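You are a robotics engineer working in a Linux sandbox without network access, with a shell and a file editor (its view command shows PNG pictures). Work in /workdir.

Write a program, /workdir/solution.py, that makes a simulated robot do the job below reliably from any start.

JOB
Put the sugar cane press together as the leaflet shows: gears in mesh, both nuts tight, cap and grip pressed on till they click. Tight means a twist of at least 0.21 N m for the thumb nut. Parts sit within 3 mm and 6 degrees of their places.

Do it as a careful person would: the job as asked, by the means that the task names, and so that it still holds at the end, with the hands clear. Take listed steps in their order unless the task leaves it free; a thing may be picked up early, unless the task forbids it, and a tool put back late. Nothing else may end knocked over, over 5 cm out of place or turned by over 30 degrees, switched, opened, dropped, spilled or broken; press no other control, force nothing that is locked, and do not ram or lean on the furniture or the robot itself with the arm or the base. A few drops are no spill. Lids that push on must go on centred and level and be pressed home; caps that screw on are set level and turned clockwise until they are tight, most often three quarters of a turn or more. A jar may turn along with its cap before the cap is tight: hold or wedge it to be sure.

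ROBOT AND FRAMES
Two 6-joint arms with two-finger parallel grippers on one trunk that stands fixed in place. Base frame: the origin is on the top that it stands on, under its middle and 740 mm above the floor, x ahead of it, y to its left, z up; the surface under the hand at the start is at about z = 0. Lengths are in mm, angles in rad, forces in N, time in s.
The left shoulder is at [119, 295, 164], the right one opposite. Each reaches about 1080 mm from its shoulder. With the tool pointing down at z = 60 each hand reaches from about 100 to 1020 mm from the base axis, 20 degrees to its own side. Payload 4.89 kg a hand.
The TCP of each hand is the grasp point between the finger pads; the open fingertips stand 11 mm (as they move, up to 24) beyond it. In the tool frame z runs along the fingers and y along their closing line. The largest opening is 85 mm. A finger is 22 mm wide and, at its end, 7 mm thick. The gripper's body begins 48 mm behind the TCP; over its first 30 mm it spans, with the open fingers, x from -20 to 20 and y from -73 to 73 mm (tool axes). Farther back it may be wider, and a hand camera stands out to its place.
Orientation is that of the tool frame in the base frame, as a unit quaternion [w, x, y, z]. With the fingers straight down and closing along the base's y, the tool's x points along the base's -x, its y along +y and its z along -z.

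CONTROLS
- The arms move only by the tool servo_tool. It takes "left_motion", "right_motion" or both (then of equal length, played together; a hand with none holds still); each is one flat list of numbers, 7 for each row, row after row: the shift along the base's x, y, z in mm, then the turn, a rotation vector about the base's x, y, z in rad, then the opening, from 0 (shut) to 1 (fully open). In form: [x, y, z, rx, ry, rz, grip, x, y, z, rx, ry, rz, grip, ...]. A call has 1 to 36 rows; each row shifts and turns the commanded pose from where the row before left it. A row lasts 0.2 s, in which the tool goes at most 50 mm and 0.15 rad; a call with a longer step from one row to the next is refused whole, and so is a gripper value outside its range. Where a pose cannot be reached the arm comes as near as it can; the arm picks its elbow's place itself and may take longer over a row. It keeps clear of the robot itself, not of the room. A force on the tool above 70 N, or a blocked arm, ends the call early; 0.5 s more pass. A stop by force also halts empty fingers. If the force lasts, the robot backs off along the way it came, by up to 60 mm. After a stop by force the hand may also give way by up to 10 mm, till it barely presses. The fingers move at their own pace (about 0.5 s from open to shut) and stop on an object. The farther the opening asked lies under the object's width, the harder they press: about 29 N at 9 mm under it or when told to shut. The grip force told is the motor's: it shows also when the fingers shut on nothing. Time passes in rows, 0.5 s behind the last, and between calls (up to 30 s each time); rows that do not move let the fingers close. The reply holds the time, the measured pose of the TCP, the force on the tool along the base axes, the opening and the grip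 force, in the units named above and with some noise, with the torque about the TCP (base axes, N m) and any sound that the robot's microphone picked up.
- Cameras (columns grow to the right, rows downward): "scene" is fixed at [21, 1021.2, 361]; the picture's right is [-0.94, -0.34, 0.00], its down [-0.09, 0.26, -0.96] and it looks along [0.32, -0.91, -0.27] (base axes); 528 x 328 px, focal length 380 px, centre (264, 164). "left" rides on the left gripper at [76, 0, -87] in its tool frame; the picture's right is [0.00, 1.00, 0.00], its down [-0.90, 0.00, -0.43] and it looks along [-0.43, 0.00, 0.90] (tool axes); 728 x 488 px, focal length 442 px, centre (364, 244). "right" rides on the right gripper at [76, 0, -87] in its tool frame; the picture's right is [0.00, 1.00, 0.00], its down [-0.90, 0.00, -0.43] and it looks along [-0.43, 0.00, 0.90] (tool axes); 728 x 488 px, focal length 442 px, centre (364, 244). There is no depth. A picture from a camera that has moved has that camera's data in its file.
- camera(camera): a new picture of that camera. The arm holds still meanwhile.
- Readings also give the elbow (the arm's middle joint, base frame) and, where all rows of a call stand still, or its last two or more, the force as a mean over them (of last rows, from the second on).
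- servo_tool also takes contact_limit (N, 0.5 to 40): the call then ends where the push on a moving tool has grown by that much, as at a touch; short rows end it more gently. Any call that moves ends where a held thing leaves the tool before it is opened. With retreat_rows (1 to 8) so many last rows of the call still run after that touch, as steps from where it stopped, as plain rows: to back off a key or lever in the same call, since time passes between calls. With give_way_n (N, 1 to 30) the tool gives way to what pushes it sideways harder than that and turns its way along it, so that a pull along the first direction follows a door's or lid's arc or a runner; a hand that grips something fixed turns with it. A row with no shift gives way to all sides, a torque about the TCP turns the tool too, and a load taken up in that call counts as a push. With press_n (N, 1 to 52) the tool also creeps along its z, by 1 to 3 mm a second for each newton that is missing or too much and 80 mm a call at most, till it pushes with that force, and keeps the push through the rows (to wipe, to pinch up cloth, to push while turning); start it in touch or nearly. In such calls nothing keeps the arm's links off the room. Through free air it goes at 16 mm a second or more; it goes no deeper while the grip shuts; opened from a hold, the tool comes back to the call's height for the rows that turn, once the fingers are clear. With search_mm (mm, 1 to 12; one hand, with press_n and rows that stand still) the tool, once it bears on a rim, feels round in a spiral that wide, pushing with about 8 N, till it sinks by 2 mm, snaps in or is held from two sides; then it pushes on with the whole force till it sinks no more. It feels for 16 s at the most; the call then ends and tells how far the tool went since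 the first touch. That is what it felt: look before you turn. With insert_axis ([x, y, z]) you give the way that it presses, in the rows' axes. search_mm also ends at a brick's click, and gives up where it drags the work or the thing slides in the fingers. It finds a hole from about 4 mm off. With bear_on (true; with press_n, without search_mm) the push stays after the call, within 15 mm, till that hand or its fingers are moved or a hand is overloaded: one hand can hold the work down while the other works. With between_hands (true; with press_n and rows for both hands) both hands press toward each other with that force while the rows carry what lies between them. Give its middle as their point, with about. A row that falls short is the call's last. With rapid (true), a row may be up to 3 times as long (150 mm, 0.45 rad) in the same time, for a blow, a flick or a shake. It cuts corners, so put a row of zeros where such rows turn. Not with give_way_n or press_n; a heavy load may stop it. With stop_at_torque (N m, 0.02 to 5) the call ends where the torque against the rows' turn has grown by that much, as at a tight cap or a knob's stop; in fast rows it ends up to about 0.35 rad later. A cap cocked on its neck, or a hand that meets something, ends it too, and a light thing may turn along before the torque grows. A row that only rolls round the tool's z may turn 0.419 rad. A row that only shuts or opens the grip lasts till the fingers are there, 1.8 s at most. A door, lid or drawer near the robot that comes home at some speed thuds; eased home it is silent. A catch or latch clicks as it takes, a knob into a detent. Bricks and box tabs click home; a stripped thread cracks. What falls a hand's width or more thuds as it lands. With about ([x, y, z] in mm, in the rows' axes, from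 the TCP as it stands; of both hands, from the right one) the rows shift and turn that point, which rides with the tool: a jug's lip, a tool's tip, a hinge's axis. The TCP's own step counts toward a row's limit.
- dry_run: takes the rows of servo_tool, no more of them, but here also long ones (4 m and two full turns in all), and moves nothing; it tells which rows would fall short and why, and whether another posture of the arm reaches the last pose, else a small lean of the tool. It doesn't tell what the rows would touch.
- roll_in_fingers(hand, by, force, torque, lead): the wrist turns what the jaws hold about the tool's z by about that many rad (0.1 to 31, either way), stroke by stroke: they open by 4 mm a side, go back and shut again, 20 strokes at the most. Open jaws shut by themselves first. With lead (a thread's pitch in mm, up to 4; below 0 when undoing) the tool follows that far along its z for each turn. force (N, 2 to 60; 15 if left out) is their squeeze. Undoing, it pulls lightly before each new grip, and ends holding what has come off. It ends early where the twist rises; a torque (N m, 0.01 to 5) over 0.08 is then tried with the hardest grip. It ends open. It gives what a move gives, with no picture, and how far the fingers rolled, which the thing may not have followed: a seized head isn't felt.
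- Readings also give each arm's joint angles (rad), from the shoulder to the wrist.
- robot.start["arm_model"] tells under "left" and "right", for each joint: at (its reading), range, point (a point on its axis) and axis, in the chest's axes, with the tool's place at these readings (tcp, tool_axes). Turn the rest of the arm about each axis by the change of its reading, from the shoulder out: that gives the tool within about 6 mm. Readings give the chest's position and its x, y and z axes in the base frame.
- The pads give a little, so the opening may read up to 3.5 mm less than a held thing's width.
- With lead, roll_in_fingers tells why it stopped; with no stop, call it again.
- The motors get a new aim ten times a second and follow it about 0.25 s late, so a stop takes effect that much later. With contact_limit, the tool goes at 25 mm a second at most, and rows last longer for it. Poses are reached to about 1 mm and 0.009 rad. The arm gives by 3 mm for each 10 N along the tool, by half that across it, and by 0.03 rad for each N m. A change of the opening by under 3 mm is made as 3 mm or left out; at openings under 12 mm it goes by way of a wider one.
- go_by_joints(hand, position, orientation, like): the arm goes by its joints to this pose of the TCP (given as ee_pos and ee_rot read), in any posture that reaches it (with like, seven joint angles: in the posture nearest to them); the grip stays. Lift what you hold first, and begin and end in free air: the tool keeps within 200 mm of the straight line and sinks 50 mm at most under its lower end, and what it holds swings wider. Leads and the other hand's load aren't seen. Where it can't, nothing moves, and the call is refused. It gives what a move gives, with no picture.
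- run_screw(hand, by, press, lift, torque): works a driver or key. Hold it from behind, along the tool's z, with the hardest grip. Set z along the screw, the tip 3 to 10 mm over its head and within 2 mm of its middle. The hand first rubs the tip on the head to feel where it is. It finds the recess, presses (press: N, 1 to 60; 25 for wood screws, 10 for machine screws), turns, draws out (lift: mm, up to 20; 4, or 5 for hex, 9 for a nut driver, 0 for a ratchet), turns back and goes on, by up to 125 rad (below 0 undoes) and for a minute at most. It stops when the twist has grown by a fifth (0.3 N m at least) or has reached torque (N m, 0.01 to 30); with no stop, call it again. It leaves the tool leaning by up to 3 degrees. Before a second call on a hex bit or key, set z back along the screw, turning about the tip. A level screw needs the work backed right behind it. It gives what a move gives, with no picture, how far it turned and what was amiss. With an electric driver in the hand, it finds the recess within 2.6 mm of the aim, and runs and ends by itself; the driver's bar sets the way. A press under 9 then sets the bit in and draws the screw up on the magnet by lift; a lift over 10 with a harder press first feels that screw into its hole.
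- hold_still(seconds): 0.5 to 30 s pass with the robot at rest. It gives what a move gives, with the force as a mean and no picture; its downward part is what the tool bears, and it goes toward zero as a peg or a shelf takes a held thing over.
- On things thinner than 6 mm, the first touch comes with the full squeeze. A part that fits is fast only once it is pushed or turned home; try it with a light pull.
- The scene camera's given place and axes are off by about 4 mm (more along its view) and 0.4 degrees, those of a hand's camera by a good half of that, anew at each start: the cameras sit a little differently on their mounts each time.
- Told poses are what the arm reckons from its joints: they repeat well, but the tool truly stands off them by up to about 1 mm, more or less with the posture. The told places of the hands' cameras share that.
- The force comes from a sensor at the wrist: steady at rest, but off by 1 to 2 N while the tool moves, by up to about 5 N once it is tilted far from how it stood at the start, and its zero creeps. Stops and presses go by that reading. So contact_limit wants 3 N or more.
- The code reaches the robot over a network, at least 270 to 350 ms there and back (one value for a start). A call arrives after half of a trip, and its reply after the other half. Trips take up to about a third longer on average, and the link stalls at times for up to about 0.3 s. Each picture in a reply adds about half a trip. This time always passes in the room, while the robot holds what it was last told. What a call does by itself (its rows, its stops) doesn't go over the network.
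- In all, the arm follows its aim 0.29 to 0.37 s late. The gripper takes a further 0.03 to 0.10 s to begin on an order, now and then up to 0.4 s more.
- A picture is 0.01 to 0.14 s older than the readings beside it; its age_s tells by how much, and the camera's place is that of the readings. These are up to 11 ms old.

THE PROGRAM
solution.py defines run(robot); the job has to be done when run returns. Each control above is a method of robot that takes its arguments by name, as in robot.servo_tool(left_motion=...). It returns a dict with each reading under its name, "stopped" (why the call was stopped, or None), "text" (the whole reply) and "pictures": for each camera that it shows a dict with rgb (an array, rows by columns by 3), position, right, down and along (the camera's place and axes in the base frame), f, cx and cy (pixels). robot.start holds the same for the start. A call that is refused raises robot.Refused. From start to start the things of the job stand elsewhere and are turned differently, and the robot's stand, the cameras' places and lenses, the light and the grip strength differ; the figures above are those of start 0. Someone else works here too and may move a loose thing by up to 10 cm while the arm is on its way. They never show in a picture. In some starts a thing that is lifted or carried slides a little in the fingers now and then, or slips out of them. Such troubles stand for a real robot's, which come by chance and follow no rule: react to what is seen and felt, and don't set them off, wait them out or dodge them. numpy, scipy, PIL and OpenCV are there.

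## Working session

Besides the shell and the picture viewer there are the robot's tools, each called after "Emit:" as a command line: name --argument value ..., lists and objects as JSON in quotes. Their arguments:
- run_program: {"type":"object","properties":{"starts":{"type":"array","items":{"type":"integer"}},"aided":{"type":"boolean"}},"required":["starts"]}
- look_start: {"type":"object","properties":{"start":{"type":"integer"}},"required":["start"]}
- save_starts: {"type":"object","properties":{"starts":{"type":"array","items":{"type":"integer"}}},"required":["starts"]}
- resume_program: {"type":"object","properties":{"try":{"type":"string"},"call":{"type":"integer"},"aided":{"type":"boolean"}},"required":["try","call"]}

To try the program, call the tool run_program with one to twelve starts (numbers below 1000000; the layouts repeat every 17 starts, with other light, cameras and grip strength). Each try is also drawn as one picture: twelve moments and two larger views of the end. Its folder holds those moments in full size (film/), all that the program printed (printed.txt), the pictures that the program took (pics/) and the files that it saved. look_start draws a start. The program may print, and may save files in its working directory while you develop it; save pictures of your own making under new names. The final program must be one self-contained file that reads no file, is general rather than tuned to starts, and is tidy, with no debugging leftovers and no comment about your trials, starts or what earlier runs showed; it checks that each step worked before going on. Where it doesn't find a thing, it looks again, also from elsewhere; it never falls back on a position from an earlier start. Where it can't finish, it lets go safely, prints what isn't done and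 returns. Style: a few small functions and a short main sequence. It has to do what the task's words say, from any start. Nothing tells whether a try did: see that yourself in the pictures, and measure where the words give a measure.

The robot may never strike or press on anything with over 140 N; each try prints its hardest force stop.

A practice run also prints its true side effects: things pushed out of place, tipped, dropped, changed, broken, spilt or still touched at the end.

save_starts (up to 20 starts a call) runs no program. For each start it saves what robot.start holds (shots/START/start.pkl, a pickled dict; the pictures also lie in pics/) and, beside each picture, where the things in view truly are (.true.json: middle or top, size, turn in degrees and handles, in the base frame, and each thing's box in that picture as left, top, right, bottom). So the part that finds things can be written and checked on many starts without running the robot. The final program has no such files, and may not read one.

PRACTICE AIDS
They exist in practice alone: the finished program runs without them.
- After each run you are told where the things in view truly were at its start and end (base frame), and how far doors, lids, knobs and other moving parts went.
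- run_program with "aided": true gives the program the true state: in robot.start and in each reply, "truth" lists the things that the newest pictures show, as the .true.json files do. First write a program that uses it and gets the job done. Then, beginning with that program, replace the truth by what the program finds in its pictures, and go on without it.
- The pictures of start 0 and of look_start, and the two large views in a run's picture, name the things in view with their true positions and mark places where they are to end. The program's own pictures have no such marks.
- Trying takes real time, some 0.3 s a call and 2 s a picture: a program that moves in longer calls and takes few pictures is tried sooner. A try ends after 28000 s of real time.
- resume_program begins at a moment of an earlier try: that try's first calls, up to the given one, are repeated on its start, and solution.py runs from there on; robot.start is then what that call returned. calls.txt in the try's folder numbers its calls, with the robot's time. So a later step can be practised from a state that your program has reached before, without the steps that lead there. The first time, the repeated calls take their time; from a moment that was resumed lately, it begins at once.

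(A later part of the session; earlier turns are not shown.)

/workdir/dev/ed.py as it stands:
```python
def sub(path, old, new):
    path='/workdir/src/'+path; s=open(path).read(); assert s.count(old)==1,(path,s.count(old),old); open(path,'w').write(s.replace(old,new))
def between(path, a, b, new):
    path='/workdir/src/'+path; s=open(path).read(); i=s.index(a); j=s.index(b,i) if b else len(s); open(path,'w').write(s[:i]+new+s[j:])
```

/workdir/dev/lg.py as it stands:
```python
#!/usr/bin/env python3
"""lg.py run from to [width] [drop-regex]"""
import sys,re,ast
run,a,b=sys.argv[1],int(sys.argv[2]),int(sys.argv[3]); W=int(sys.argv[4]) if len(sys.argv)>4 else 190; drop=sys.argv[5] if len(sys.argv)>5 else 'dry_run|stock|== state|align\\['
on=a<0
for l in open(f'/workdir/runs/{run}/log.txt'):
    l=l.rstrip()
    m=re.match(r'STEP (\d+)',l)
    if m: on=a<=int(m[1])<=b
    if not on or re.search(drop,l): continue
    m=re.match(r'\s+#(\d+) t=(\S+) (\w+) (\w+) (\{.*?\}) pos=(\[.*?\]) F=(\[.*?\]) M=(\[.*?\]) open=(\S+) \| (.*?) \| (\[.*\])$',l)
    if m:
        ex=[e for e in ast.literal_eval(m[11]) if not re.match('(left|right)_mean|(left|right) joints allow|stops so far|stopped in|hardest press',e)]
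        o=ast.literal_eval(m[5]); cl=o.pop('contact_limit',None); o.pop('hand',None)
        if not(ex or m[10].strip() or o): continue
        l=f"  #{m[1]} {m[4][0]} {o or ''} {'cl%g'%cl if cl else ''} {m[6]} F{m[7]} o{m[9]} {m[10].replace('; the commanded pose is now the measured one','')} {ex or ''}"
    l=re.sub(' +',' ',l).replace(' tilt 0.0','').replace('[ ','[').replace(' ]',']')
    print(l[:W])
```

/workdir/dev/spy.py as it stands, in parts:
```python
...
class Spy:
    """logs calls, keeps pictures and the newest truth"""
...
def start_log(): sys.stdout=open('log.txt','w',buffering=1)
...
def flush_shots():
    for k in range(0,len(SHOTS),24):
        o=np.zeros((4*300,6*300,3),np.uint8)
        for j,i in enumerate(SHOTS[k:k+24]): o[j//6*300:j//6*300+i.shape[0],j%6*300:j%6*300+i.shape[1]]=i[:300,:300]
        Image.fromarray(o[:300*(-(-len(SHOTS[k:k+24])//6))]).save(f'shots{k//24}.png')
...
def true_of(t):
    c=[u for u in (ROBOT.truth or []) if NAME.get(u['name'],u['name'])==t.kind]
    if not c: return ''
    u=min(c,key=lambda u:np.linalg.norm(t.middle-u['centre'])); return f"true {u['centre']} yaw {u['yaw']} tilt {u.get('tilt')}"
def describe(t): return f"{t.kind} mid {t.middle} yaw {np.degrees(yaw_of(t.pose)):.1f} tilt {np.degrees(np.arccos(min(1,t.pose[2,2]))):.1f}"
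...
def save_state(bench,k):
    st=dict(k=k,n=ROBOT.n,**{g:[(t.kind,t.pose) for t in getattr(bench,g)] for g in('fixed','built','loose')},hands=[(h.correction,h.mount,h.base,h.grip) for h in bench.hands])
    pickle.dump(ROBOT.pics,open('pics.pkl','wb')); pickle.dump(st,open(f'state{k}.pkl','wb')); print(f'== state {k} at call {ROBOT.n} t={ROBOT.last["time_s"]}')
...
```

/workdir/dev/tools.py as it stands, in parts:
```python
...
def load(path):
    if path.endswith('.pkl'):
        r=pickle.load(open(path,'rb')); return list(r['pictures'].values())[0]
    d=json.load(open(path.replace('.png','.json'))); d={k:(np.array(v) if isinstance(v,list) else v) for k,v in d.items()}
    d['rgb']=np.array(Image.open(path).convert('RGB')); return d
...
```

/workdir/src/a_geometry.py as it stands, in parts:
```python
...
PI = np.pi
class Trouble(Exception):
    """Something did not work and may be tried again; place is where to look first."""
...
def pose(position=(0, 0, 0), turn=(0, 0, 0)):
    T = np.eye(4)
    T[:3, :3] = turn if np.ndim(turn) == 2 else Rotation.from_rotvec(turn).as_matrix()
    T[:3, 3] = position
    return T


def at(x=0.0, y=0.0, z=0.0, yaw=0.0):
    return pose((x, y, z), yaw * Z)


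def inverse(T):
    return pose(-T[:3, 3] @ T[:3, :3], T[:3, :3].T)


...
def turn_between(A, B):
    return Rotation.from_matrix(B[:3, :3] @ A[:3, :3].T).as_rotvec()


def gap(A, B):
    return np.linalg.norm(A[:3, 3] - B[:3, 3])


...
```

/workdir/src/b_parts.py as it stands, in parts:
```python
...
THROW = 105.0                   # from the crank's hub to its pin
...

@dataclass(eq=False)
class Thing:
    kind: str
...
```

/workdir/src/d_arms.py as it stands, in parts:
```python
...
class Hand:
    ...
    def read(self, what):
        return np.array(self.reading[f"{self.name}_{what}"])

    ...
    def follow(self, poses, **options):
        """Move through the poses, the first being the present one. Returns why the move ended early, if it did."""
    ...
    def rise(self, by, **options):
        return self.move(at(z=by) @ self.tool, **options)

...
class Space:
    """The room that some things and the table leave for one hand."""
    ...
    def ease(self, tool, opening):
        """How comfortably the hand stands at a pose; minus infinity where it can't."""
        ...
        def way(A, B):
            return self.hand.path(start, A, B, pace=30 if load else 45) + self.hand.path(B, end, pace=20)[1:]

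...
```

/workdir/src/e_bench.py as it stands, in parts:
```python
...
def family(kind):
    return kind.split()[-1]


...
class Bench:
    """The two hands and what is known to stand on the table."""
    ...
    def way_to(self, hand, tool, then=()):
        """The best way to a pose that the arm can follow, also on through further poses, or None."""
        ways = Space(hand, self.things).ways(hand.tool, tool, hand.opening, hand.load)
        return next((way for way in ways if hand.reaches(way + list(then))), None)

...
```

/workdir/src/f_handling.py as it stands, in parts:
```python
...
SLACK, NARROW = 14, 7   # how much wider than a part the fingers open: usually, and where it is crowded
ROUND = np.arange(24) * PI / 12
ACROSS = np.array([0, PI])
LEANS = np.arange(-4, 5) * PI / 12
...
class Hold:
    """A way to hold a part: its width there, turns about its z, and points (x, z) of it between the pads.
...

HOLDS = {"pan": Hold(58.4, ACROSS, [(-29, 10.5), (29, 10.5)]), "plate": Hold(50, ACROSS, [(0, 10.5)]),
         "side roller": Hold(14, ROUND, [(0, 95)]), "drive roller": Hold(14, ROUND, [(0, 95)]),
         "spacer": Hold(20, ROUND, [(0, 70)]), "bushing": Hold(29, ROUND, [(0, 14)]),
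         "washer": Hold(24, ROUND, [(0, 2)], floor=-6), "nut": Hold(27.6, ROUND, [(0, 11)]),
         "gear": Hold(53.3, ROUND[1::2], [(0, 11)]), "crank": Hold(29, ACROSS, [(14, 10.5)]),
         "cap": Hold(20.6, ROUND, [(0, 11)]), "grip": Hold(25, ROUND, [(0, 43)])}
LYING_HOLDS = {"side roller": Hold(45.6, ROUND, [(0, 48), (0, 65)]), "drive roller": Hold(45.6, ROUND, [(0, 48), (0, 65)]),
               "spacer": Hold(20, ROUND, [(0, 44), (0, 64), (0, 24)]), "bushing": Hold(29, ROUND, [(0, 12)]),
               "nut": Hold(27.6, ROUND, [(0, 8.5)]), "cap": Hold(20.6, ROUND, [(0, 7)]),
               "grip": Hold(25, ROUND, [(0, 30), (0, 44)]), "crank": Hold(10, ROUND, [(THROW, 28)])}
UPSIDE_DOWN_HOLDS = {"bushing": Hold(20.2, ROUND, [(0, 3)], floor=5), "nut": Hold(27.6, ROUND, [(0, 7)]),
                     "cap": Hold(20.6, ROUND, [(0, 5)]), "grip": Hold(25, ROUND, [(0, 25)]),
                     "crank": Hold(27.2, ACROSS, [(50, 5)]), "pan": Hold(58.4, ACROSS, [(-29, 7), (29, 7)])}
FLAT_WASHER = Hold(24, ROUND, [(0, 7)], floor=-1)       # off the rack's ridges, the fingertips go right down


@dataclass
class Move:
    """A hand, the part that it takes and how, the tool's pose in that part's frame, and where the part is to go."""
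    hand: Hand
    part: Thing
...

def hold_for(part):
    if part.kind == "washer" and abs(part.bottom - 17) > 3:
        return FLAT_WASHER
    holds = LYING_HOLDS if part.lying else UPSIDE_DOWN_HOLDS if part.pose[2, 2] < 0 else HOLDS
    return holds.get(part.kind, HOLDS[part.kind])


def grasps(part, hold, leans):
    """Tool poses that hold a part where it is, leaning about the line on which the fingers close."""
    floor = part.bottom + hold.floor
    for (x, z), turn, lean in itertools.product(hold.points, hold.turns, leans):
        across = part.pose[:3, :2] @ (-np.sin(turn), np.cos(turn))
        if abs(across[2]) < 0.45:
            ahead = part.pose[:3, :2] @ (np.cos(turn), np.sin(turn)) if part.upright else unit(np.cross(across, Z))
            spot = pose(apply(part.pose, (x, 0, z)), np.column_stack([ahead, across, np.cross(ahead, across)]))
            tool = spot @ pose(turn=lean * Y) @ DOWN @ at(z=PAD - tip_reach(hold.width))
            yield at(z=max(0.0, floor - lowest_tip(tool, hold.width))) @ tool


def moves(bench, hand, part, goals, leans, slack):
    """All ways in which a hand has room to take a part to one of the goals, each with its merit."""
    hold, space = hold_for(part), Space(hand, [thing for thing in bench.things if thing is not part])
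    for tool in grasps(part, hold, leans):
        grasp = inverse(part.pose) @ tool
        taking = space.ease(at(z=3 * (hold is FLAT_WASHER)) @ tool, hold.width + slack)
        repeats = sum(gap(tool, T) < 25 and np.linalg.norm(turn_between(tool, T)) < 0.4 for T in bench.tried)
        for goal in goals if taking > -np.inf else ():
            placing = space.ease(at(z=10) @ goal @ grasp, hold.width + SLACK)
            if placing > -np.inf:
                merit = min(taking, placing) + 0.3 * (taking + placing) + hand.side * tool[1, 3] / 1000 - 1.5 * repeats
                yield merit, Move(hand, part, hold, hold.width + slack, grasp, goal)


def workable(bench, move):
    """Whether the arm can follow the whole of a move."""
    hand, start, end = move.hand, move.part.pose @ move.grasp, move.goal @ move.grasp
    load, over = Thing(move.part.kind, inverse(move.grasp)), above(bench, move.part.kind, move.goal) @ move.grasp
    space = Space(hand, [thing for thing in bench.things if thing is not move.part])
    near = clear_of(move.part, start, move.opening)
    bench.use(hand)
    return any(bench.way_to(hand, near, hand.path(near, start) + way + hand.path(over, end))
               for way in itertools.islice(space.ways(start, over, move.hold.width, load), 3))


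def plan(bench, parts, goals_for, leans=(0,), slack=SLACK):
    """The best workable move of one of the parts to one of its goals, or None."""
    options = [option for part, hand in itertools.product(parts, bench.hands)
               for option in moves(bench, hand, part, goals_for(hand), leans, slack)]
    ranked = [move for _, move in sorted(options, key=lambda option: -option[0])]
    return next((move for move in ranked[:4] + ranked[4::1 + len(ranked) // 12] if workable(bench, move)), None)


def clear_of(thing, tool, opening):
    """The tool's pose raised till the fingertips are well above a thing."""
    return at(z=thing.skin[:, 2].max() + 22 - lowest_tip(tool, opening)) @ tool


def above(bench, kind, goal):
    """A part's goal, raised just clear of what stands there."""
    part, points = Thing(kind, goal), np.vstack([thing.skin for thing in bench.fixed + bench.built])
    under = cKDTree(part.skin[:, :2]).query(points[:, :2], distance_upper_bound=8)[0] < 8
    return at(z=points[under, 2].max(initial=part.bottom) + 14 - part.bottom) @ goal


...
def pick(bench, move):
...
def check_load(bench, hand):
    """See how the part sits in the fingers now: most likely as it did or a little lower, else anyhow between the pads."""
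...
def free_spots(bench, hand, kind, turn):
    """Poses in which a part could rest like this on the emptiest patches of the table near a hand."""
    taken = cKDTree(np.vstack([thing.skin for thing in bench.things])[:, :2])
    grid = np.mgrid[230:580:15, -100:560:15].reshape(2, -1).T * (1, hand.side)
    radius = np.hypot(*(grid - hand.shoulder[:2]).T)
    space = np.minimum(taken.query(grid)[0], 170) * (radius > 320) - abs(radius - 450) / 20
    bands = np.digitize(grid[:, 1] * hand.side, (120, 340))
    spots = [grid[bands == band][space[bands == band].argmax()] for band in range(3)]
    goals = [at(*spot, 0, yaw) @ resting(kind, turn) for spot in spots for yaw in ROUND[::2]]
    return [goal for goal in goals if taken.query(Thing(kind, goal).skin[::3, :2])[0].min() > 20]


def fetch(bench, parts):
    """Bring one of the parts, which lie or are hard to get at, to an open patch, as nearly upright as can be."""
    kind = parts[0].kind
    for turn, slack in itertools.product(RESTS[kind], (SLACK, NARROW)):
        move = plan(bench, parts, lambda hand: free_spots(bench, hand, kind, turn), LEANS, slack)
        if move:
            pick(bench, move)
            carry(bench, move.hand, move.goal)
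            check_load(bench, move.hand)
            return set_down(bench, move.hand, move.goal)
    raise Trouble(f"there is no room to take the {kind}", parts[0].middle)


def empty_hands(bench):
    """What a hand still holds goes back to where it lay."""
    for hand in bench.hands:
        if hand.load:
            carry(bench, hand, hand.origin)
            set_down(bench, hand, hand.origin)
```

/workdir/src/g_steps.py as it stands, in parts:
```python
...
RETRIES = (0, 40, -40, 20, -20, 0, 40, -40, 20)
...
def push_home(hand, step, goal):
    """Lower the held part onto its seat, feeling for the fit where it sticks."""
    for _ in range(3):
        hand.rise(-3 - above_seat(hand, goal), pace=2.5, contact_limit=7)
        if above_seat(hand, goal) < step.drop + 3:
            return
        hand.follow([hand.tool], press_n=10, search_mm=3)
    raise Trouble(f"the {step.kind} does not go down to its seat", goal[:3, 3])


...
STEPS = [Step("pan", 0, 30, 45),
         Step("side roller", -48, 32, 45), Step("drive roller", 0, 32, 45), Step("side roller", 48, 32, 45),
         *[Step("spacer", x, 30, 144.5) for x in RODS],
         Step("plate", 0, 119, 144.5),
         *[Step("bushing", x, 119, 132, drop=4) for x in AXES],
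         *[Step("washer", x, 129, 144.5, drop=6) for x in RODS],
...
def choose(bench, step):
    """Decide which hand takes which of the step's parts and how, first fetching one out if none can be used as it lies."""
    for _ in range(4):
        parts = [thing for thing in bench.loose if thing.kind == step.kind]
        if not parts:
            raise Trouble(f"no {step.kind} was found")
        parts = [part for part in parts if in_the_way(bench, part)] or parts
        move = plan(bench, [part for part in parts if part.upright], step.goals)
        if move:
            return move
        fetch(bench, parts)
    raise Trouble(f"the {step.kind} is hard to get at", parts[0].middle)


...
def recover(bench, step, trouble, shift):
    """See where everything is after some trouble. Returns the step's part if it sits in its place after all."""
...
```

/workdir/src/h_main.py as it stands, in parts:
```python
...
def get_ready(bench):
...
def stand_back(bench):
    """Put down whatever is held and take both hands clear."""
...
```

```bash
cd /workdir; python3 - <<'E'
exec(open('/workdir/dev/ed.py').read())
A,B,C,D,E_,F,G='a_geometry.py b_parts.py c_vision.py d_arms.py e_bench.py f_handling.py g_steps.py'.split()
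between(F,'HOLDS = {','@dataclass\nclass Move','''HOLDS = {"pan": Hold(58.4, ACROSS, [(-29, 10.5), (29, 10.5)]), "plate": Hold(50, ACROSS, [(0, 10.5)]),
         "side roller": Hold(14, ROUND, [(0, 95)]), "drive roller": Hold(14, ROUND, [(0, 95)]),
         "spacer": Hold(20, ROUND, [(0, 70)]), "bushing": Hold(29, ROUND, [(0, 14)], floor=6),
         "washer": Hold(24, ROUND, [(0, 2)], floor=-6), "nut": Hold(27.6, ROUND, [(0, 11)]),
         "gear": Hold(53.3, ROUND[1::2], [(0, 11)]), "crank": Hold(29, ACROSS, [(14, 10.5)]),
         "cap": Hold(20.6, ROUND, [(0, 11)]), "grip": Hold(25, ROUND, [(0, 43)])}
FLAT_WASHER = Hold(24, ROUND, [(0, 7)], floor=-1)       # off the rack's ridges, the fingertips go right down
CRANK_PIN = Hold(10, ACROSS + PI / 2, [(THROW, 28)])
# Holds that will do to fetch a part that stands, lies or is upside down.
SPARE_HOLDS = {"pan": [Hold(58.4, ACROSS, [(-50, 10.5), (50, 10.5)])], "plate": [Hold(50, ACROSS, [(-30, 10.5), (30, 10.5)])],
               "crank": [Hold(27, ACROSS, [(45, 10.5), (75, 10.5)]), CRANK_PIN]}
LYING_HOLDS = {"roller": [Hold(45.6, ROUND, [(0, 48), (0, 65)])], "spacer": [Hold(20, ROUND, [(0, 44), (0, 64), (0, 24)])],
               "bushing": [Hold(29, ROUND, [(0, 12)])], "nut": [Hold(27.6, ROUND, [(0, 8.5)])],
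               "cap": [Hold(20.6, ROUND, [(0, 7)])], "grip": [Hold(25, ROUND, [(0, 30), (0, 44)])], "crank": [CRANK_PIN]}
UPSIDE_DOWN_HOLDS = {"bushing": [Hold(20.2, ROUND, [(0, 3)], floor=5)], "nut": [Hold(27.6, ROUND, [(0, 7)])],
                     "cap": [Hold(20.6, ROUND, [(0, 5)])], "grip": [Hold(25, ROUND, [(0, 25)])],
                     "crank": [Hold(27, ACROSS, [(50, 5)])]}


''')
between(F,'def hold_for(','def grasps(','''def holds_for(part, spare):
    if part.kind == "washer" and abs(part.bottom - 17) > 3:
        return [FLAT_WASHER]
    standing = [HOLDS[part.kind]] + SPARE_HOLDS.get(part.kind, []) * spare
    fallen = LYING_HOLDS if part.lying else UPSIDE_DOWN_HOLDS if part.pose[2, 2] < 0 else {}
    return fallen.get(family(part.kind), standing)


''')
between(F,'def moves(','def workable(','''def moves(bench, space, part, hold, goals, leans, slack):
    """All ways in which a hand has room to take a part by this hold to one of the goals, each with its merit."""
    for tool in grasps(part, hold, leans):
        grasp = inverse(part.pose) @ tool
        taking = space.ease(at(z=3 * (hold is FLAT_WASHER)) @ tool, hold.width + slack)
        repeats = sum(gap(tool, T) < 25 and np.linalg.norm(turn_between(tool, T)) < 0.4 for T in bench.tried)
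        for goal in goals if taking > -np.inf else ():
            placing = space.ease(at(z=10) @ goal @ grasp, hold.width + SLACK)
            if placing > -np.inf:
                merit = min(taking, placing) + 0.3 * (taking + placing) - 1.5 * repeats - gap(part.pose, goal) / 800
                yield merit + space.hand.side * tool[1, 3] / 1000, Move(space.hand, part, hold, hold.width + slack, grasp, goal)


''')
between(F,'def plan(','def clear_of(','''def plan(bench, parts, goals_for, leans=(0,), slack=SLACK, spare=False):
    """The best workable move of one of the parts to one of its goals, or None."""
    options = []
    for part, hand in itertools.product(parts, bench.hands):
        space, goals = Space(hand, [thing for thing in bench.things if thing is not part]), goals_for(hand)
        options += [option for hold in holds_for(part, spare) for option in moves(bench, space, part, hold, goals, leans, slack)]
    ranked = [move for _, move in sorted(options, key=lambda option: -option[0])]
    return next((move for move in ranked[:4] + ranked[4::1 + len(ranked) // 12] if workable(bench, move)), None)


''')
sub(F,"LEANS, slack)","LEANS, slack, spare=True)")
sub(F,"-100:560:15]","-100:500:15]")
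sub(F,"(120, 340))","(100, 300))")
sub(G,'''        move = plan(bench, [part for part in parts if part.upright], step.goals)
        if move:
            return move
''','''        for leans in [(0,), LEANS[2:-2]][:1 + (step.fit in (slide_on, key_on))]:
            move = plan(bench, [part for part in parts if part.upright], step.goals, leans)
            if move:
                return move
''')
sub(G,"press_n=10, search_mm=3)","press_n=10, search_mm=3, insert_axis=[0, 0, -1])")
E
sed -i 's/if LOG or e<1.2: out.append(f.{k} {step.kind} {m.hand.name\[0\]} e{e:.1f}/if LOG or e<1.2 or (m.goal@m.grasp)[2,2]>-.99: out.append(f\x27{k} {step.kind} {m.hand.name[0]} L{np.degrees(tilt_between(m.goal@m.grasp,DOWN)):.0f} e{e:.1f}/' dev/t5.py
export OMP_NUM_THREADS=1 OPENBLAS_NUM_THREADS=1
(timeout 570 python3 dev/t5.py 019_start{0,1,2,3,4,5,6,7} > /tmp/a.txt 2>&1 & timeout 570 python3 dev/t5.py old{8,9,10,11,13,14,15} > /tmp/b.txt 2>&1; wait); cat /tmp/a.txt /tmp/b.txt | grep -v grip | cut -c1-110
```

```text
019_start0 12s base [379.93  49.87]
    3 side roller l L0 e4.1 fetch[l [638. 455.] lean 33 o14->[485. 155.] tilt 0] 1s
    6 plate r L0 e1.1  0s
    8 bushing l L0 e1.0  1s
    9 bushing l L30 e3.6  2s
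    13 nut l L0 e3.0 fetch[l [276. 456.] lean 15 o14->[515. 155.] tilt 0] 1s
    15 gear l L30 e3.2  0s
    16 gear l L0 e4.1 fetch[l [181. 387.] lean 45 o14->[230. 140.] tilt 0] 1s
019_start1 17s base [380.12 -50.58]
    9 bushing r L0 e4.1 fetch[r [ 155. -337.] lean 45 o14->[ 500. -290.] tilt 0] 1s
    13 nut r L0 e3.1 fetch[r [ 456. -170.] lean 15 o14->[ 500. -290.] tilt 0] 3s
    16 gear l L30 e3.2  0s
    18 cap l L0 e2.8 fetch[l [464.  28.] lean 15 o14->[230.  50.] tilt 0] 3s
019_start2 15s base [380.02   0.63]
    11 washer l L15 e2.8  1s
    13 nut l L0 e3.1 fetch[l [151. 286.] lean 30 o14->[260. 110.] tilt 0] 2s
019_start3 12s base [ 380.19 -150.33]
    9 bushing r L30 e3.5  2s
    12 nut r L0 e3.0 fetch[r [ 181. -312.] lean 30 o14->[ 500. -290.] tilt 0] 2s
    13 nut r L0 e3.0 fetch[r [ 286. -277.] lean 30 o14->[ 500. -290.] tilt 0] 1s
    16 gear l L0 e4.1 fetch[l [134. 298.] lean 45 o14->[230. 110.] tilt 0] 1s
    17 crank r L30 e2.2  0s
019_start4 10s base [380.21  -0.23]
    0 pan r L0 e3.9 fetch[r [ 230. -416.] lean 15 o14->[ 411. -485.] tilt 0] 1s
    3 side roller l L0 e4.1 fetch[l [261. 383.] lean 30 o14->[410. 485.] tilt 0] 1s
    15 gear l L15 e3.8  1s
    16 gear l L30 e3.2  0s
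    17 crank r L15 e2.6  0s
019_start5 14s base [379.98 -99.6 ]
    3 side roller l L15 e4.0  0s
    8 bushing l L30 e3.7  3s
    9 bushing r L30 e3.5  2s
    16 gear l L30 e3.2  0s
    17 crank r L0 e2.7 fetch[r [ 292. -208.] lean 15 o14->[ 456. -315.] tilt 0] 2s
019_start6 16s base [380.7  -50.48]
    9 bushing r L15 e4.0  0s
    13 nut r L0 e3.1 fetch[r [ 462. -129.] lean 15 o14->[ 500. -290.] tilt 0] 3s
    15 gear l L15 e3.8  1s
    16 gear l L15 e3.8  0s
019_start7 13s base [380.64 -49.71]
    13 nut l L0 e3.1 fetch[l [433.  46.] lean 30 o14->[245.  95.] tilt 0] 3s
    16 gear l L30 e3.2  0s
    17 crank l L0 e2.7 fetch[r [270. -51.] lean 0 o14->[274.  75.] tilt 0] 2s
    18 cap r L0 e2.7 fetch[r [ 245. -361.] lean 30 o14->[ 500. -350.] tilt 0] 1s
old8 24s base [380.37  50.21]
    2 drive roller l L0 e4.1 fetch[l [580. 201.] lean 33 o14->[485. 305.] tilt 0] 1s
    3 side roller l L15 e4.0  1s
    8 bushing l L30 e3.7  6s
    9 bushing l L30 e3.0  3s
    16 gear l L15 e3.7  1s
    18 cap r L0 e2.8 fetch[r [ 276. -294.] lean 15 o14->[ 485. -275.] tilt 0] 2s
old9 17s base [281.33   0.23]
    3 side roller l L15 e4.0  0s
    10 washer l L15 e2.8  1s
    11 washer l L15 e2.7  1s
    12 nut r L0 e3.1 fetch[r [356. -36.] lean 15 o14->[425. -95.] tilt 0] 3s
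    13 !!! no nut was found None []
    15 gear l L30 e3.2  0s
    16 gear l L30 e3.2  0s
    17 crank r L0 e2.7 fetch[r [ 226. -463.] lean 30 o14->[ 321. -265.] tilt 0] 1s
    18 cap r L0 e2.7 fetch[r [195. -42.] lean 15 o14->[410. -95.] tilt 0] 3s
old10 11s base [379.75 150.18]
    0 pan l L15 e3.9  0s
    4 spacer l L15 e2.0  1s
    5 spacer l L15 e2.1  1s
    9 bushing l L30 e3.7  0s
    13 nut r L0 e3.1 fetch[l [304. 110.] lean 15 o14->[ 230. -100.] tilt 0] 3s
    15 gear l L0 e0.9  0s
    16 gear l L30 e3.1  0s
old11 8s base [329.77  49.64]
    10 washer l L15 e2.7  1s
    11 washer l L15 e2.8  0s
    16 gear l L30 e3.2  0s
    17 !!! no crank was found None []
old13 9s base [379.53 -50.26]
    16 gear l L30 e3.2  0s
    17 crank r L0 e2.6 fetch[r [ 165. -333.] lean 45 o14->[ 430. -529.] tilt 0] 1s
old14 9s base [380.55 -50.42]
    0 pan r L30 e3.4  0s
    3 side roller l L0 e4.1 fetch[l [622. 365.] lean 30 o14->[440. 485.] tilt 0] 1s
old15 8s base [380.34 -50.61]
    9 bushing r L0 e4.1 fetch[r [ 175. -341.] lean 45 o14->[230. -35.] tilt 0] 1s
    16 gear l L15 e3.8  0s
```

```bash
cd /workdir; python3 - <<'E'
exec(open('/workdir/dev/ed.py').read())
A,B,C,D,E_,F,G='a_geometry.py b_parts.py c_vision.py d_arms.py e_bench.py f_handling.py g_steps.py'.split()
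sub(F,'''"side roller": Hold(14, ROUND, [(0, 95)]), "drive roller": Hold(14, ROUND, [(0, 95)]),
         "spacer"''','''"roller": Hold(14, ROUND, [(0, 95)], floor=86.5),
         "spacer"''')
sub(F,"standing = [HOLDS[part.kind]]","standing = [HOLDS[family(part.kind)]]")
E
cat > dev/main2.py <<'E'
"""dev only: let parts fall on purpose and practise finding and righting them"""
SETS=[['washer','nut','spacer','cap','crank','bushing','nut'],['nut','cap','washer','side roller','grip','gear','spacer'],['spacer','crank','nut','pan','washer','cap','plate'],['cap','bushing','drive roller','spacer','nut','washer','crank']]
def fall(bench,move,rng):
    hand=move.hand; way=bench.way_to(hand,above(bench,move.part.kind,move.goal)@inverse(hand.load.pose))
    k=int(rng.integers(3,8)) if rng.random()<.6 else int(rng.integers(3,len(way)-3))
    hand.follow(way[:k]); kind=hand.load.kind; print(f'  FALL {describe(hand.held)}'); hand.load=None
    hand.grip=min(1,(move.hold.width+30)/85); hand.follow(way[k-1:k+2])
    raise Trouble('let fall',hand.tool[:3,3])
def run(robot):
    global ROBOT
    start_log(); ROBOT=robot=Spy(robot); robot.keep=True
    bench=Bench(robot); seed=int(abs(robot.start['left_ee_pos'][0]*10)); rng=np.random.default_rng(seed+LAST)
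    try:
        get_ready(bench); save_state(bench,0)
        kinds=SETS[seed%4]; print(kinds)
        for k,kind in enumerate(kinds):
            step=[s for s in STEPS if s.kind==kind][0]; print('STEP',k,kind); bench.tried,trouble,fallen=[],None,False
            others=[]
            for shift in (None,*RETRIES[:5]):
                try:
                    if trouble: recover(bench,step,trouble,shift)
                    hidden=[t for t in bench.loose if t.kind==kind and any(np.linalg.norm(t.middle-o)<5 for o in others)] if fallen else []
                    for t in hidden: bench.loose.remove(t); bench.fixed.insert(3,t)
                    try:
                        move=choose(bench,step); pick(bench,move)
                    finally:
                        for t in hidden: bench.fixed.remove(t); bench.loose.append(t)
                    if not fallen:
                        fallen=True; others=[t.middle for t in bench.loose if t.kind==kind]; fall(bench,move,rng)
                    move.hand.rise(40,pace=30); check_load(bench,move.hand); print('  RESULT ok',kind,true_of(move.hand.held),describe(move.hand.held)); empty_hands(bench); break
                except Trouble as e:
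                    trouble=e; print('Trying again:',e)
            else: print('  RESULT FAILED',kind)
            save_state(bench,k+1)
    except Exception: traceback.print_exc(file=sys.stdout)
    try: stand_back(bench)
    except Exception: traceback.print_exc(file=sys.stdout)
    flush_shots(); pickle.dump(robot.pics,open('pics.pkl','wb'))
E
python3 - <<'E'
import pickle
for s in range(17):
    try: print(s,int(abs(pickle.load(open(f'/workdir/shots/{s}/start.pkl','rb'))['left_ee_pos'][0]*10))%4,end='; ')
    except Exception as e: print(s,'?')
E
python3 dev/build.py main2.py 0; cat dev/mon.sh
```

```text
0 0; 1 2; 2 2; 3 1; 4 3; 5 0; 6 3; 7 3; 8 2; 9 1; 10 0; 11 0; 12 0; 13 3; 14 0; 15 2; 16 1; 1645 lines
for i in $(seq 1 120); do echo "$(date +%T) $(free -m | sed -n 2p) $(ps -eo rss,pcpu,cmd --sort=-rss | sed -n 2p | cut -c1-80)"; sleep 30; done > /tmp/mon.txt
```

Emit:
run_program --starts '[8,9,10,13]' --aided true

```text
start 8: the program ran to its end; ended at 513 s after 281 calls; force stops 0; side effects: none; picture: runs/020_start8/film.png
truly, at the start (base frame, mm): side roller middle [299.0, 398.0, 58.0], turned -20.0 degrees; drive roller middle [580.0, 201.0, 23.0], turned -159.0 degrees; side roller middle [527.0, 103.0, 58.0], turned 149.0 degrees; spacer tube middle [395.0, 381.0, 52.0], turned -83.0 degrees; spacer tube middle [402.0, 321.0, 52.0], turned -83.0 degrees; top plate middle [577.0, -332.0, 5.0], turned -87.0 degrees; bronze bushing middle [457.0, 32.0, 7.0], turned -164.0 degrees; gear wheel middle [288.0, 204.0, 7.0], turned 107.0 degrees; bronze bushing middle [342.0, -240.0, 7.0], turned -52.0 degrees; bronze bushing middle [312.0, 53.0, 7.0], turned 84.0 degrees; gear wheel middle [282.0, 290.0, 7.0], turned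 94.0 degrees; press crank middle [413.0, -342.0, 20.0], turned -97.0 degrees; thumb nut middle [219.0, 89.0, 7.0], turned -92.0 degrees; thumb nut middle [354.0, -180.0, 7.0], turned -49.0 degrees; crank grip middle [188.0, -363.0, 13.0], turned -83.0 degrees; shaft cap middle [276.0, -294.0, 8.0], turned -146.0 degrees
truly, at the end (base frame, mm): juice pan middle [110.0, -181.0, 8.0], turned -68.0 degrees; drive roller middle [580.0, 201.0, 23.0], turned -159.0 degrees; side roller middle [527.0, 103.0, 58.0], turned 149.0 degrees; spacer tube middle [395.0, 381.0, 52.0], turned -83.0 degrees; washer middle [382.0, 490.0, 18.0], turned -83.0 degrees; spacer tube middle [403.0, 321.0, 52.0], turned -90.0 degrees; washer middle [388.0, 440.0, 18.0], turned -83.0 degrees; top plate middle [577.0, -332.0, 5.0], turned -87.0 degrees; bronze bushing middle [457.0, 32.0, 7.0], turned -164.0 degrees; bronze bushing middle [342.0, -240.0, 7.0], turned -52.0 degrees; gear wheel middle [93.0, 194.0, 7.0], turned 6.0 degrees; press crank middle [433.0, -146.0, 14.0], turned -151.0 degrees; thumb nut middle [354.0, -180.0, 7.0], turned -49.0 degrees; crank grip middle [188.0, -363.0, 13.0], turned -83.0 degrees; shaft cap middle [276.0, -294.0, 8.0], turned -146.0 degrees; roller holder middle [532.0, 399.0, 10.0], turned -67.0 degrees

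start 9: the program ran to its end; ended at 883 s after 496 calls; force stops 0; side effects: none; picture: runs/020_start9/film.png
truly, at the start (base frame, mm): juice pan middle [352.0, -270.0, 8.0], turned -87.0 degrees; side roller middle [272.0, 528.0, 58.0], turned -97.0 degrees; drive roller middle [439.0, 157.0, 67.0], turned -94.0 degrees; side roller middle [485.0, 315.0, 58.0], turned 109.0 degrees; spacer tube middle [311.0, 297.0, 52.0], turned -88.0 degrees; washer middle [306.0, 407.0, 18.0], turned -88.0 degrees; spacer tube middle [313.0, 237.0, 52.0], turned -88.0 degrees; washer middle [308.0, 357.0, 18.0], turned -88.0 degrees; top plate middle [448.0, -232.0, 5.0], turned 88.0 degrees; bronze bushing middle [191.0, 143.0, 7.0], turned -119.0 degrees; gear wheel middle [219.0, 423.0, 7.0], turned -10.0 degrees; gear wheel middle [176.0, 293.0, 7.0], turned 167.0 degrees; gear wheel middle [405.0, 57.0, 7.0], turned -173.0 degrees; press crank middle [227.0, -462.0, 20.0], turned -83.0 degrees; thumb nut middle [357.0, -35.0, 7.0], turned -32.0 degrees; crank grip middle [174.0, -256.0, 13.0], turned -61.0 degrees
truly, at the end (base frame, mm): juice pan middle [352.0, -270.0, 8.0], turned -87.0 degrees; side roller middle [272.0, 528.0, 58.0], turned -97.0 degrees; drive roller middle [439.0, 157.0, 67.0], turned -94.0 degrees; side roller middle [390.0, 139.0, 58.0], turned 74.0 degrees; spacer tube middle [311.0, 297.0, 52.0], turned -88.0 degrees; washer middle [306.0, 407.0, 18.0], turned -79.0 degrees; spacer tube middle [313.0, 237.0, 52.0], turned -88.0 degrees; washer middle [308.0, 357.0, 18.0], turned -88.0 degrees; top plate middle [448.0, -232.0, 5.0], turned 88.0 degrees; bronze bushing middle [191.0, 143.0, 7.0], turned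 -119.0 degrees; gear wheel middle [219.0, 423.0, 7.0], turned -10.0 degrees; gear wheel middle [176.0, 293.0, 7.0], turned 167.0 degrees; gear wheel middle [405.0, 57.0, 7.0], turned -173.0 degrees; thumb nut middle [372.0, -97.0, 7.0], turned -151.0 degrees; roller holder middle [400.0, 320.0, 10.0], turned -90.0 degrees

start 10: the program ran to its end; ended at 1071 s after 584 calls; force stops 1, the hardest at 70 N; side effects: none; picture: runs/020_start10/film.png
truly, at the start (base frame, mm): side roller middle [323.0, 320.0, 58.0], turned -160.0 degrees; drive roller middle [493.0, 44.0, 67.0], turned -84.0 degrees; side roller middle [559.0, 265.0, 58.0], turned -37.0 degrees; spacer tube middle [323.0, 470.0, 52.0], turned -83.0 degrees; washer middle [310.0, 579.0, 18.0], turned -83.0 degrees; spacer tube middle [330.0, 410.0, 52.0], turned -83.0 degrees; washer middle [316.0, 529.0, 18.0], turned -83.0 degrees; top plate middle [475.0, -146.0, 5.0], turned -68.0 degrees; bronze bushing middle [226.0, 399.0, 7.0], turned -178.0 degrees; gear wheel middle [465.0, 663.0, 7.0], turned -50.0 degrees; bronze bushing middle [346.0, -104.0, 7.0], turned -98.0 degrees; gear wheel middle [240.0, 320.0, 7.0], turned 177.0 degrees; bronze bushing middle [247.0, 221.0, 7.0], turned 62.0 degrees; gear wheel middle [451.0, 305.0, 7.0], turned -7.0 degrees; press crank middle [520.0, 159.0, 20.0], turned 0.0 degrees; thumb nut middle [485.0, 237.0, 7.0], turned -145.0 degrees
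truly, at the end (base frame, mm): side roller middle [323.0, 320.0, 58.0], turned -160.0 degrees; drive roller middle [493.0, 44.0, 67.0], turned -84.0 degrees; side roller middle [559.0, 265.0, 58.0], turned -37.0 degrees; spacer tube middle [323.0, 470.0, 52.0], turned -83.0 degrees; washer middle [375.0, 497.0, 1.0], turned 69.0 degrees; spacer tube middle [330.0, 410.0, 52.0], turned -83.0 degrees; washer middle [316.0, 529.0, 18.0], turned -83.0 degrees; top plate middle [475.0, -146.0, 5.0], turned -68.0 degrees; bronze bushing middle [226.0, 399.0, 7.0], turned -178.0 degrees; gear wheel middle [465.0, 663.0, 7.0], turned -50.0 degrees; bronze bushing middle [346.0, -104.0, 7.0], turned -98.0 degrees; gear wheel middle [240.0, 320.0, 7.0], turned 177.0 degrees; bronze bushing middle [247.0, 221.0, 7.0], turned 62.0 degrees; gear wheel middle [451.0, 305.0, 7.0], turned -7.0 degrees; press crank middle [520.0, 159.0, 20.0], turned 0.0 degrees; thumb nut middle [585.0, 203.0, 7.0], turned -142.0 degrees

start 13: the program ran to its end; ended at 318 s after 176 calls; force stops 0; side effects: none; picture: runs/020_start13/film.png
truly, at the start (base frame, mm): juice pan middle [413.0, -387.0, 8.0], turned -75.0 degrees; side roller middle [600.0, 241.0, 58.0], turned 20.0 degrees; drive roller middle [468.0, 79.0, 67.0], turned -21.0 degrees; side roller middle [701.0, 254.0, 58.0], turned -138.0 degrees; spacer tube middle [407.0, 272.0, 52.0], turned -78.0 degrees; washer middle [385.0, 380.0, 18.0], turned -78.0 degrees; spacer tube middle [420.0, 213.0, 52.0], turned -78.0 degrees; washer middle [395.0, 331.0, 18.0], turned -78.0 degrees; top plate middle [539.0, -398.0, 5.0], turned -92.0 degrees; bronze bushing middle [497.0, -111.0, 7.0],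 turned 47.0 degrees; gear wheel middle [303.0, 223.0, 7.0], turned -15.0 degrees; bronze bushing middle [473.0, -14.0, 7.0], turned -93.0 degrees; gear wheel middle [170.0, 291.0, 7.0], turned -46.0 degrees; bronze bushing middle [491.0, -219.0, 7.0], turned 127.0 degrees; gear wheel middle [146.0, 86.0, 7.0], turned 166.0 degrees; press crank middle [164.0, -332.0, 20.0], turned 83.0 degrees
truly, at the end (base frame, mm): juice pan middle [413.0, -387.0, 8.0], turned -75.0 degrees; side roller middle [600.0, 241.0, 58.0], turned 20.0 degrees; drive roller middle [468.0, 79.0, 67.0], turned -21.0 degrees; side roller middle [701.0, 254.0, 58.0], turned -138.0 degrees; spacer tube middle [407.0, 272.0, 52.0], turned -78.0 degrees; washer middle [385.0, 380.0, 18.0], turned -78.0 degrees; spacer tube middle [420.0, 213.0, 52.0], turned -78.0 degrees; washer middle [395.0, 331.0, 18.0], turned -78.0 degrees; top plate middle [539.0, -398.0, 5.0], turned -92.0 degrees; bronze bushing middle [497.0, -111.0, 7.0], turned 47.0 degrees; gear wheel middle [303.0, 223.0, 7.0], turned -15.0 degrees; bronze bushing middle [473.0, -14.0, 7.0], turned -93.0 degrees; gear wheel middle [170.0, 291.0, 7.0], turned -46.0 degrees; bronze bushing middle [491.0, -219.0, 7.0], turned 127.0 degrees; gear wheel middle [146.0, 86.0, 7.0], turned 166.0 degrees; thumb nut middle [310.0, -211.0, 7.0], turned 79.0 degrees
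```

```bash
cd /workdir; for s in 13 8; do echo "=== $s"; python3 dev/lg.py 020_start$s 0 99 215 'dry_run|== state|   stock'; done
```

```text
=== 13
STEP 0 cap
 #93 plan right cap mid [213.3 -78.19 8.] yaw 0.0 from [374.52 1.15 27.3 0. -0. -0.] room [4.14 25. inf] to [380.01 -49.93 185.3] [0. -0. 0.06] room [25. 25. inf] 110cpu
 #101 examine cap mid [214.32 -77.75 7.67] yaw 0.0 moved [1.03 0.44 -0.33] 0deg clear 0.63
 FALL cap mid [213.89 -78.12 121.54] yaw -0.0
 #108 r [214.0, -78.0, 197.1] F[0.0, 0.1, -1.2] o50.8 ['heard=thud']
Trying again: let fall
 #174 take_stock cap 20 views 114s
 new cap mid [232.7 -118.25 7.67] yaw 180.0 tilt 180.0
 truth set()
 plan: none [] 226cpu
Traceback (most recent call last):
 File "solution.py", line 1629, in run
 move=choose(bench,step); pick(bench,move)
 File "solution.py", line 1377, in choose
 fetch(bench, parts)
 ~~~~~^^^^^^^^^^^^^^
 File "solution.py", line 1229, in fetch
 move = plan(bench, parts, lambda hand: free_spots(bench, hand, kind, turn), LEANS, slack, spare=True)
 File "solution.py", line 1550, in g
 r=f(*a,**k); after(r,*a,**k); return r
 ~~~~~^^^^^^^^^^
TypeError: on_plan() got an unexpected keyword argument 'spare'
=== 8
STEP 0 spacer
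 #91 plan left spacer mid [401.52 321.36 52.5] yaw 0.0 from [355.51 -0.28 94.33 0. -0. 1.15] room [25. 25. inf] to [379.41 168.33 116.33] [0. 0. -0.07] room [13.02 13.03 inf] 117cpu
 #99 examine spacer mid [402.22 321.3 52.97] yaw 0.0 moved [0.7 -0.06 0.47] 0deg clear 0.57 true [402.0, 321.0, 52.0] yaw -83.0 tilt 0
 FALL spacer mid [401.4 321.43 134.04] yaw 0.0
Trying again: let fall
 #172 take_stock spacer 20 views 126s
 new spacer mid [403. 321.15 52.42] yaw 0.0 true [403.0, 321.0, 52.0] yaw -90.0 tilt 0
 truth {('spacer tube', (403.0, 321.0, 52.0), -90.0, 0), ('spacer tube', (396.0, 381.0, 52.0), -83.0, 0)}
 #175 plan left spacer mid [403. 321.15 52.42] yaw 0.0 from [356.98 -0.28 94.25 0. 0. -0.94] room [25. 24.89 inf] to [379.41 168.33 116.33] [0. 0. -0.07] room [13.02 13.03 inf] 246cpu
 #183 examine spacer mid [402.89 321.15 52.87] yaw 0.0 moved [-0.11 0. 0.45] 0deg clear 0.56 true [403.0, 321.0, 52.0] yaw -90.0 tilt 0
 RESULT ok spacer true [403.0, 321.0, 92.0] yaw -90.0 tilt 0 spacer mid [402.71 321.42 92.85] yaw 0.0
 #193 l cl4 [403.1, 320.9, 94.7] F[-0.4, -0.3, 0.5] o19.6 touch 
 #193 let go spacer mid [403.01 320.72 52.85] yaw 0.0
STEP 1 crank
 #198 plan right crank mid [413.26 -341.38 19.75] yaw -96.9 from [375.79 0.31 26.25 0. 0. -1.5] room [4.14 25. inf] to [379.85 36.01 174.25] [0. 0. -0.86] room [25. 25. inf] 247cpu
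 #206 examine crank mid [412.87 -341.22 20.5] yaw -96.9 moved [-0.39 0.16 0.75] 0deg clear 0.75 true [413.0, -342.0, 20.0] yaw -97.0 tilt 0
 FALL crank mid [424.64 -121.01 189.6] yaw -91.5 tilt 0.2
 #213 r [406.7, -23.8, 197.1] F[-0.3, -0.4, 0.0] o58.9 ['heard=thud']
Trying again: let fall
 #279 take_stock crank 20 views 217s
 new crank mid [435.08 -147.27 11.57] yaw -151.6 tilt 90.0 true [433.0, -146.0, 14.0] yaw -151.0 tilt 90
 truth {('press crank', (433.0, -146.0, 14.0), -151.0, 90)}
 plan: none [] 467cpu
 plan: none [] 467cpu
Traceback (most recent call last):
 File "solution.py", line 1629, in run
 move=choose(bench,step); pick(bench,move)
 File "solution.py", line 1377, in choose
 fetch(bench, parts)
 ~~~~~^^^^^^^^^^^^^^
 File "solution.py", line 1229, in fetch
 move = plan(bench, parts, lambda hand: free_spots(bench, hand, kind, turn), LEANS, slack, spare=True)
 File "solution.py", line 1550, in g
 r=f(*a,**k); after(r,*a,**k); return r
 ~~~~~^^^^^^^^^^
TypeError: on_plan() got an unexpected keyword argument 'spare'
```

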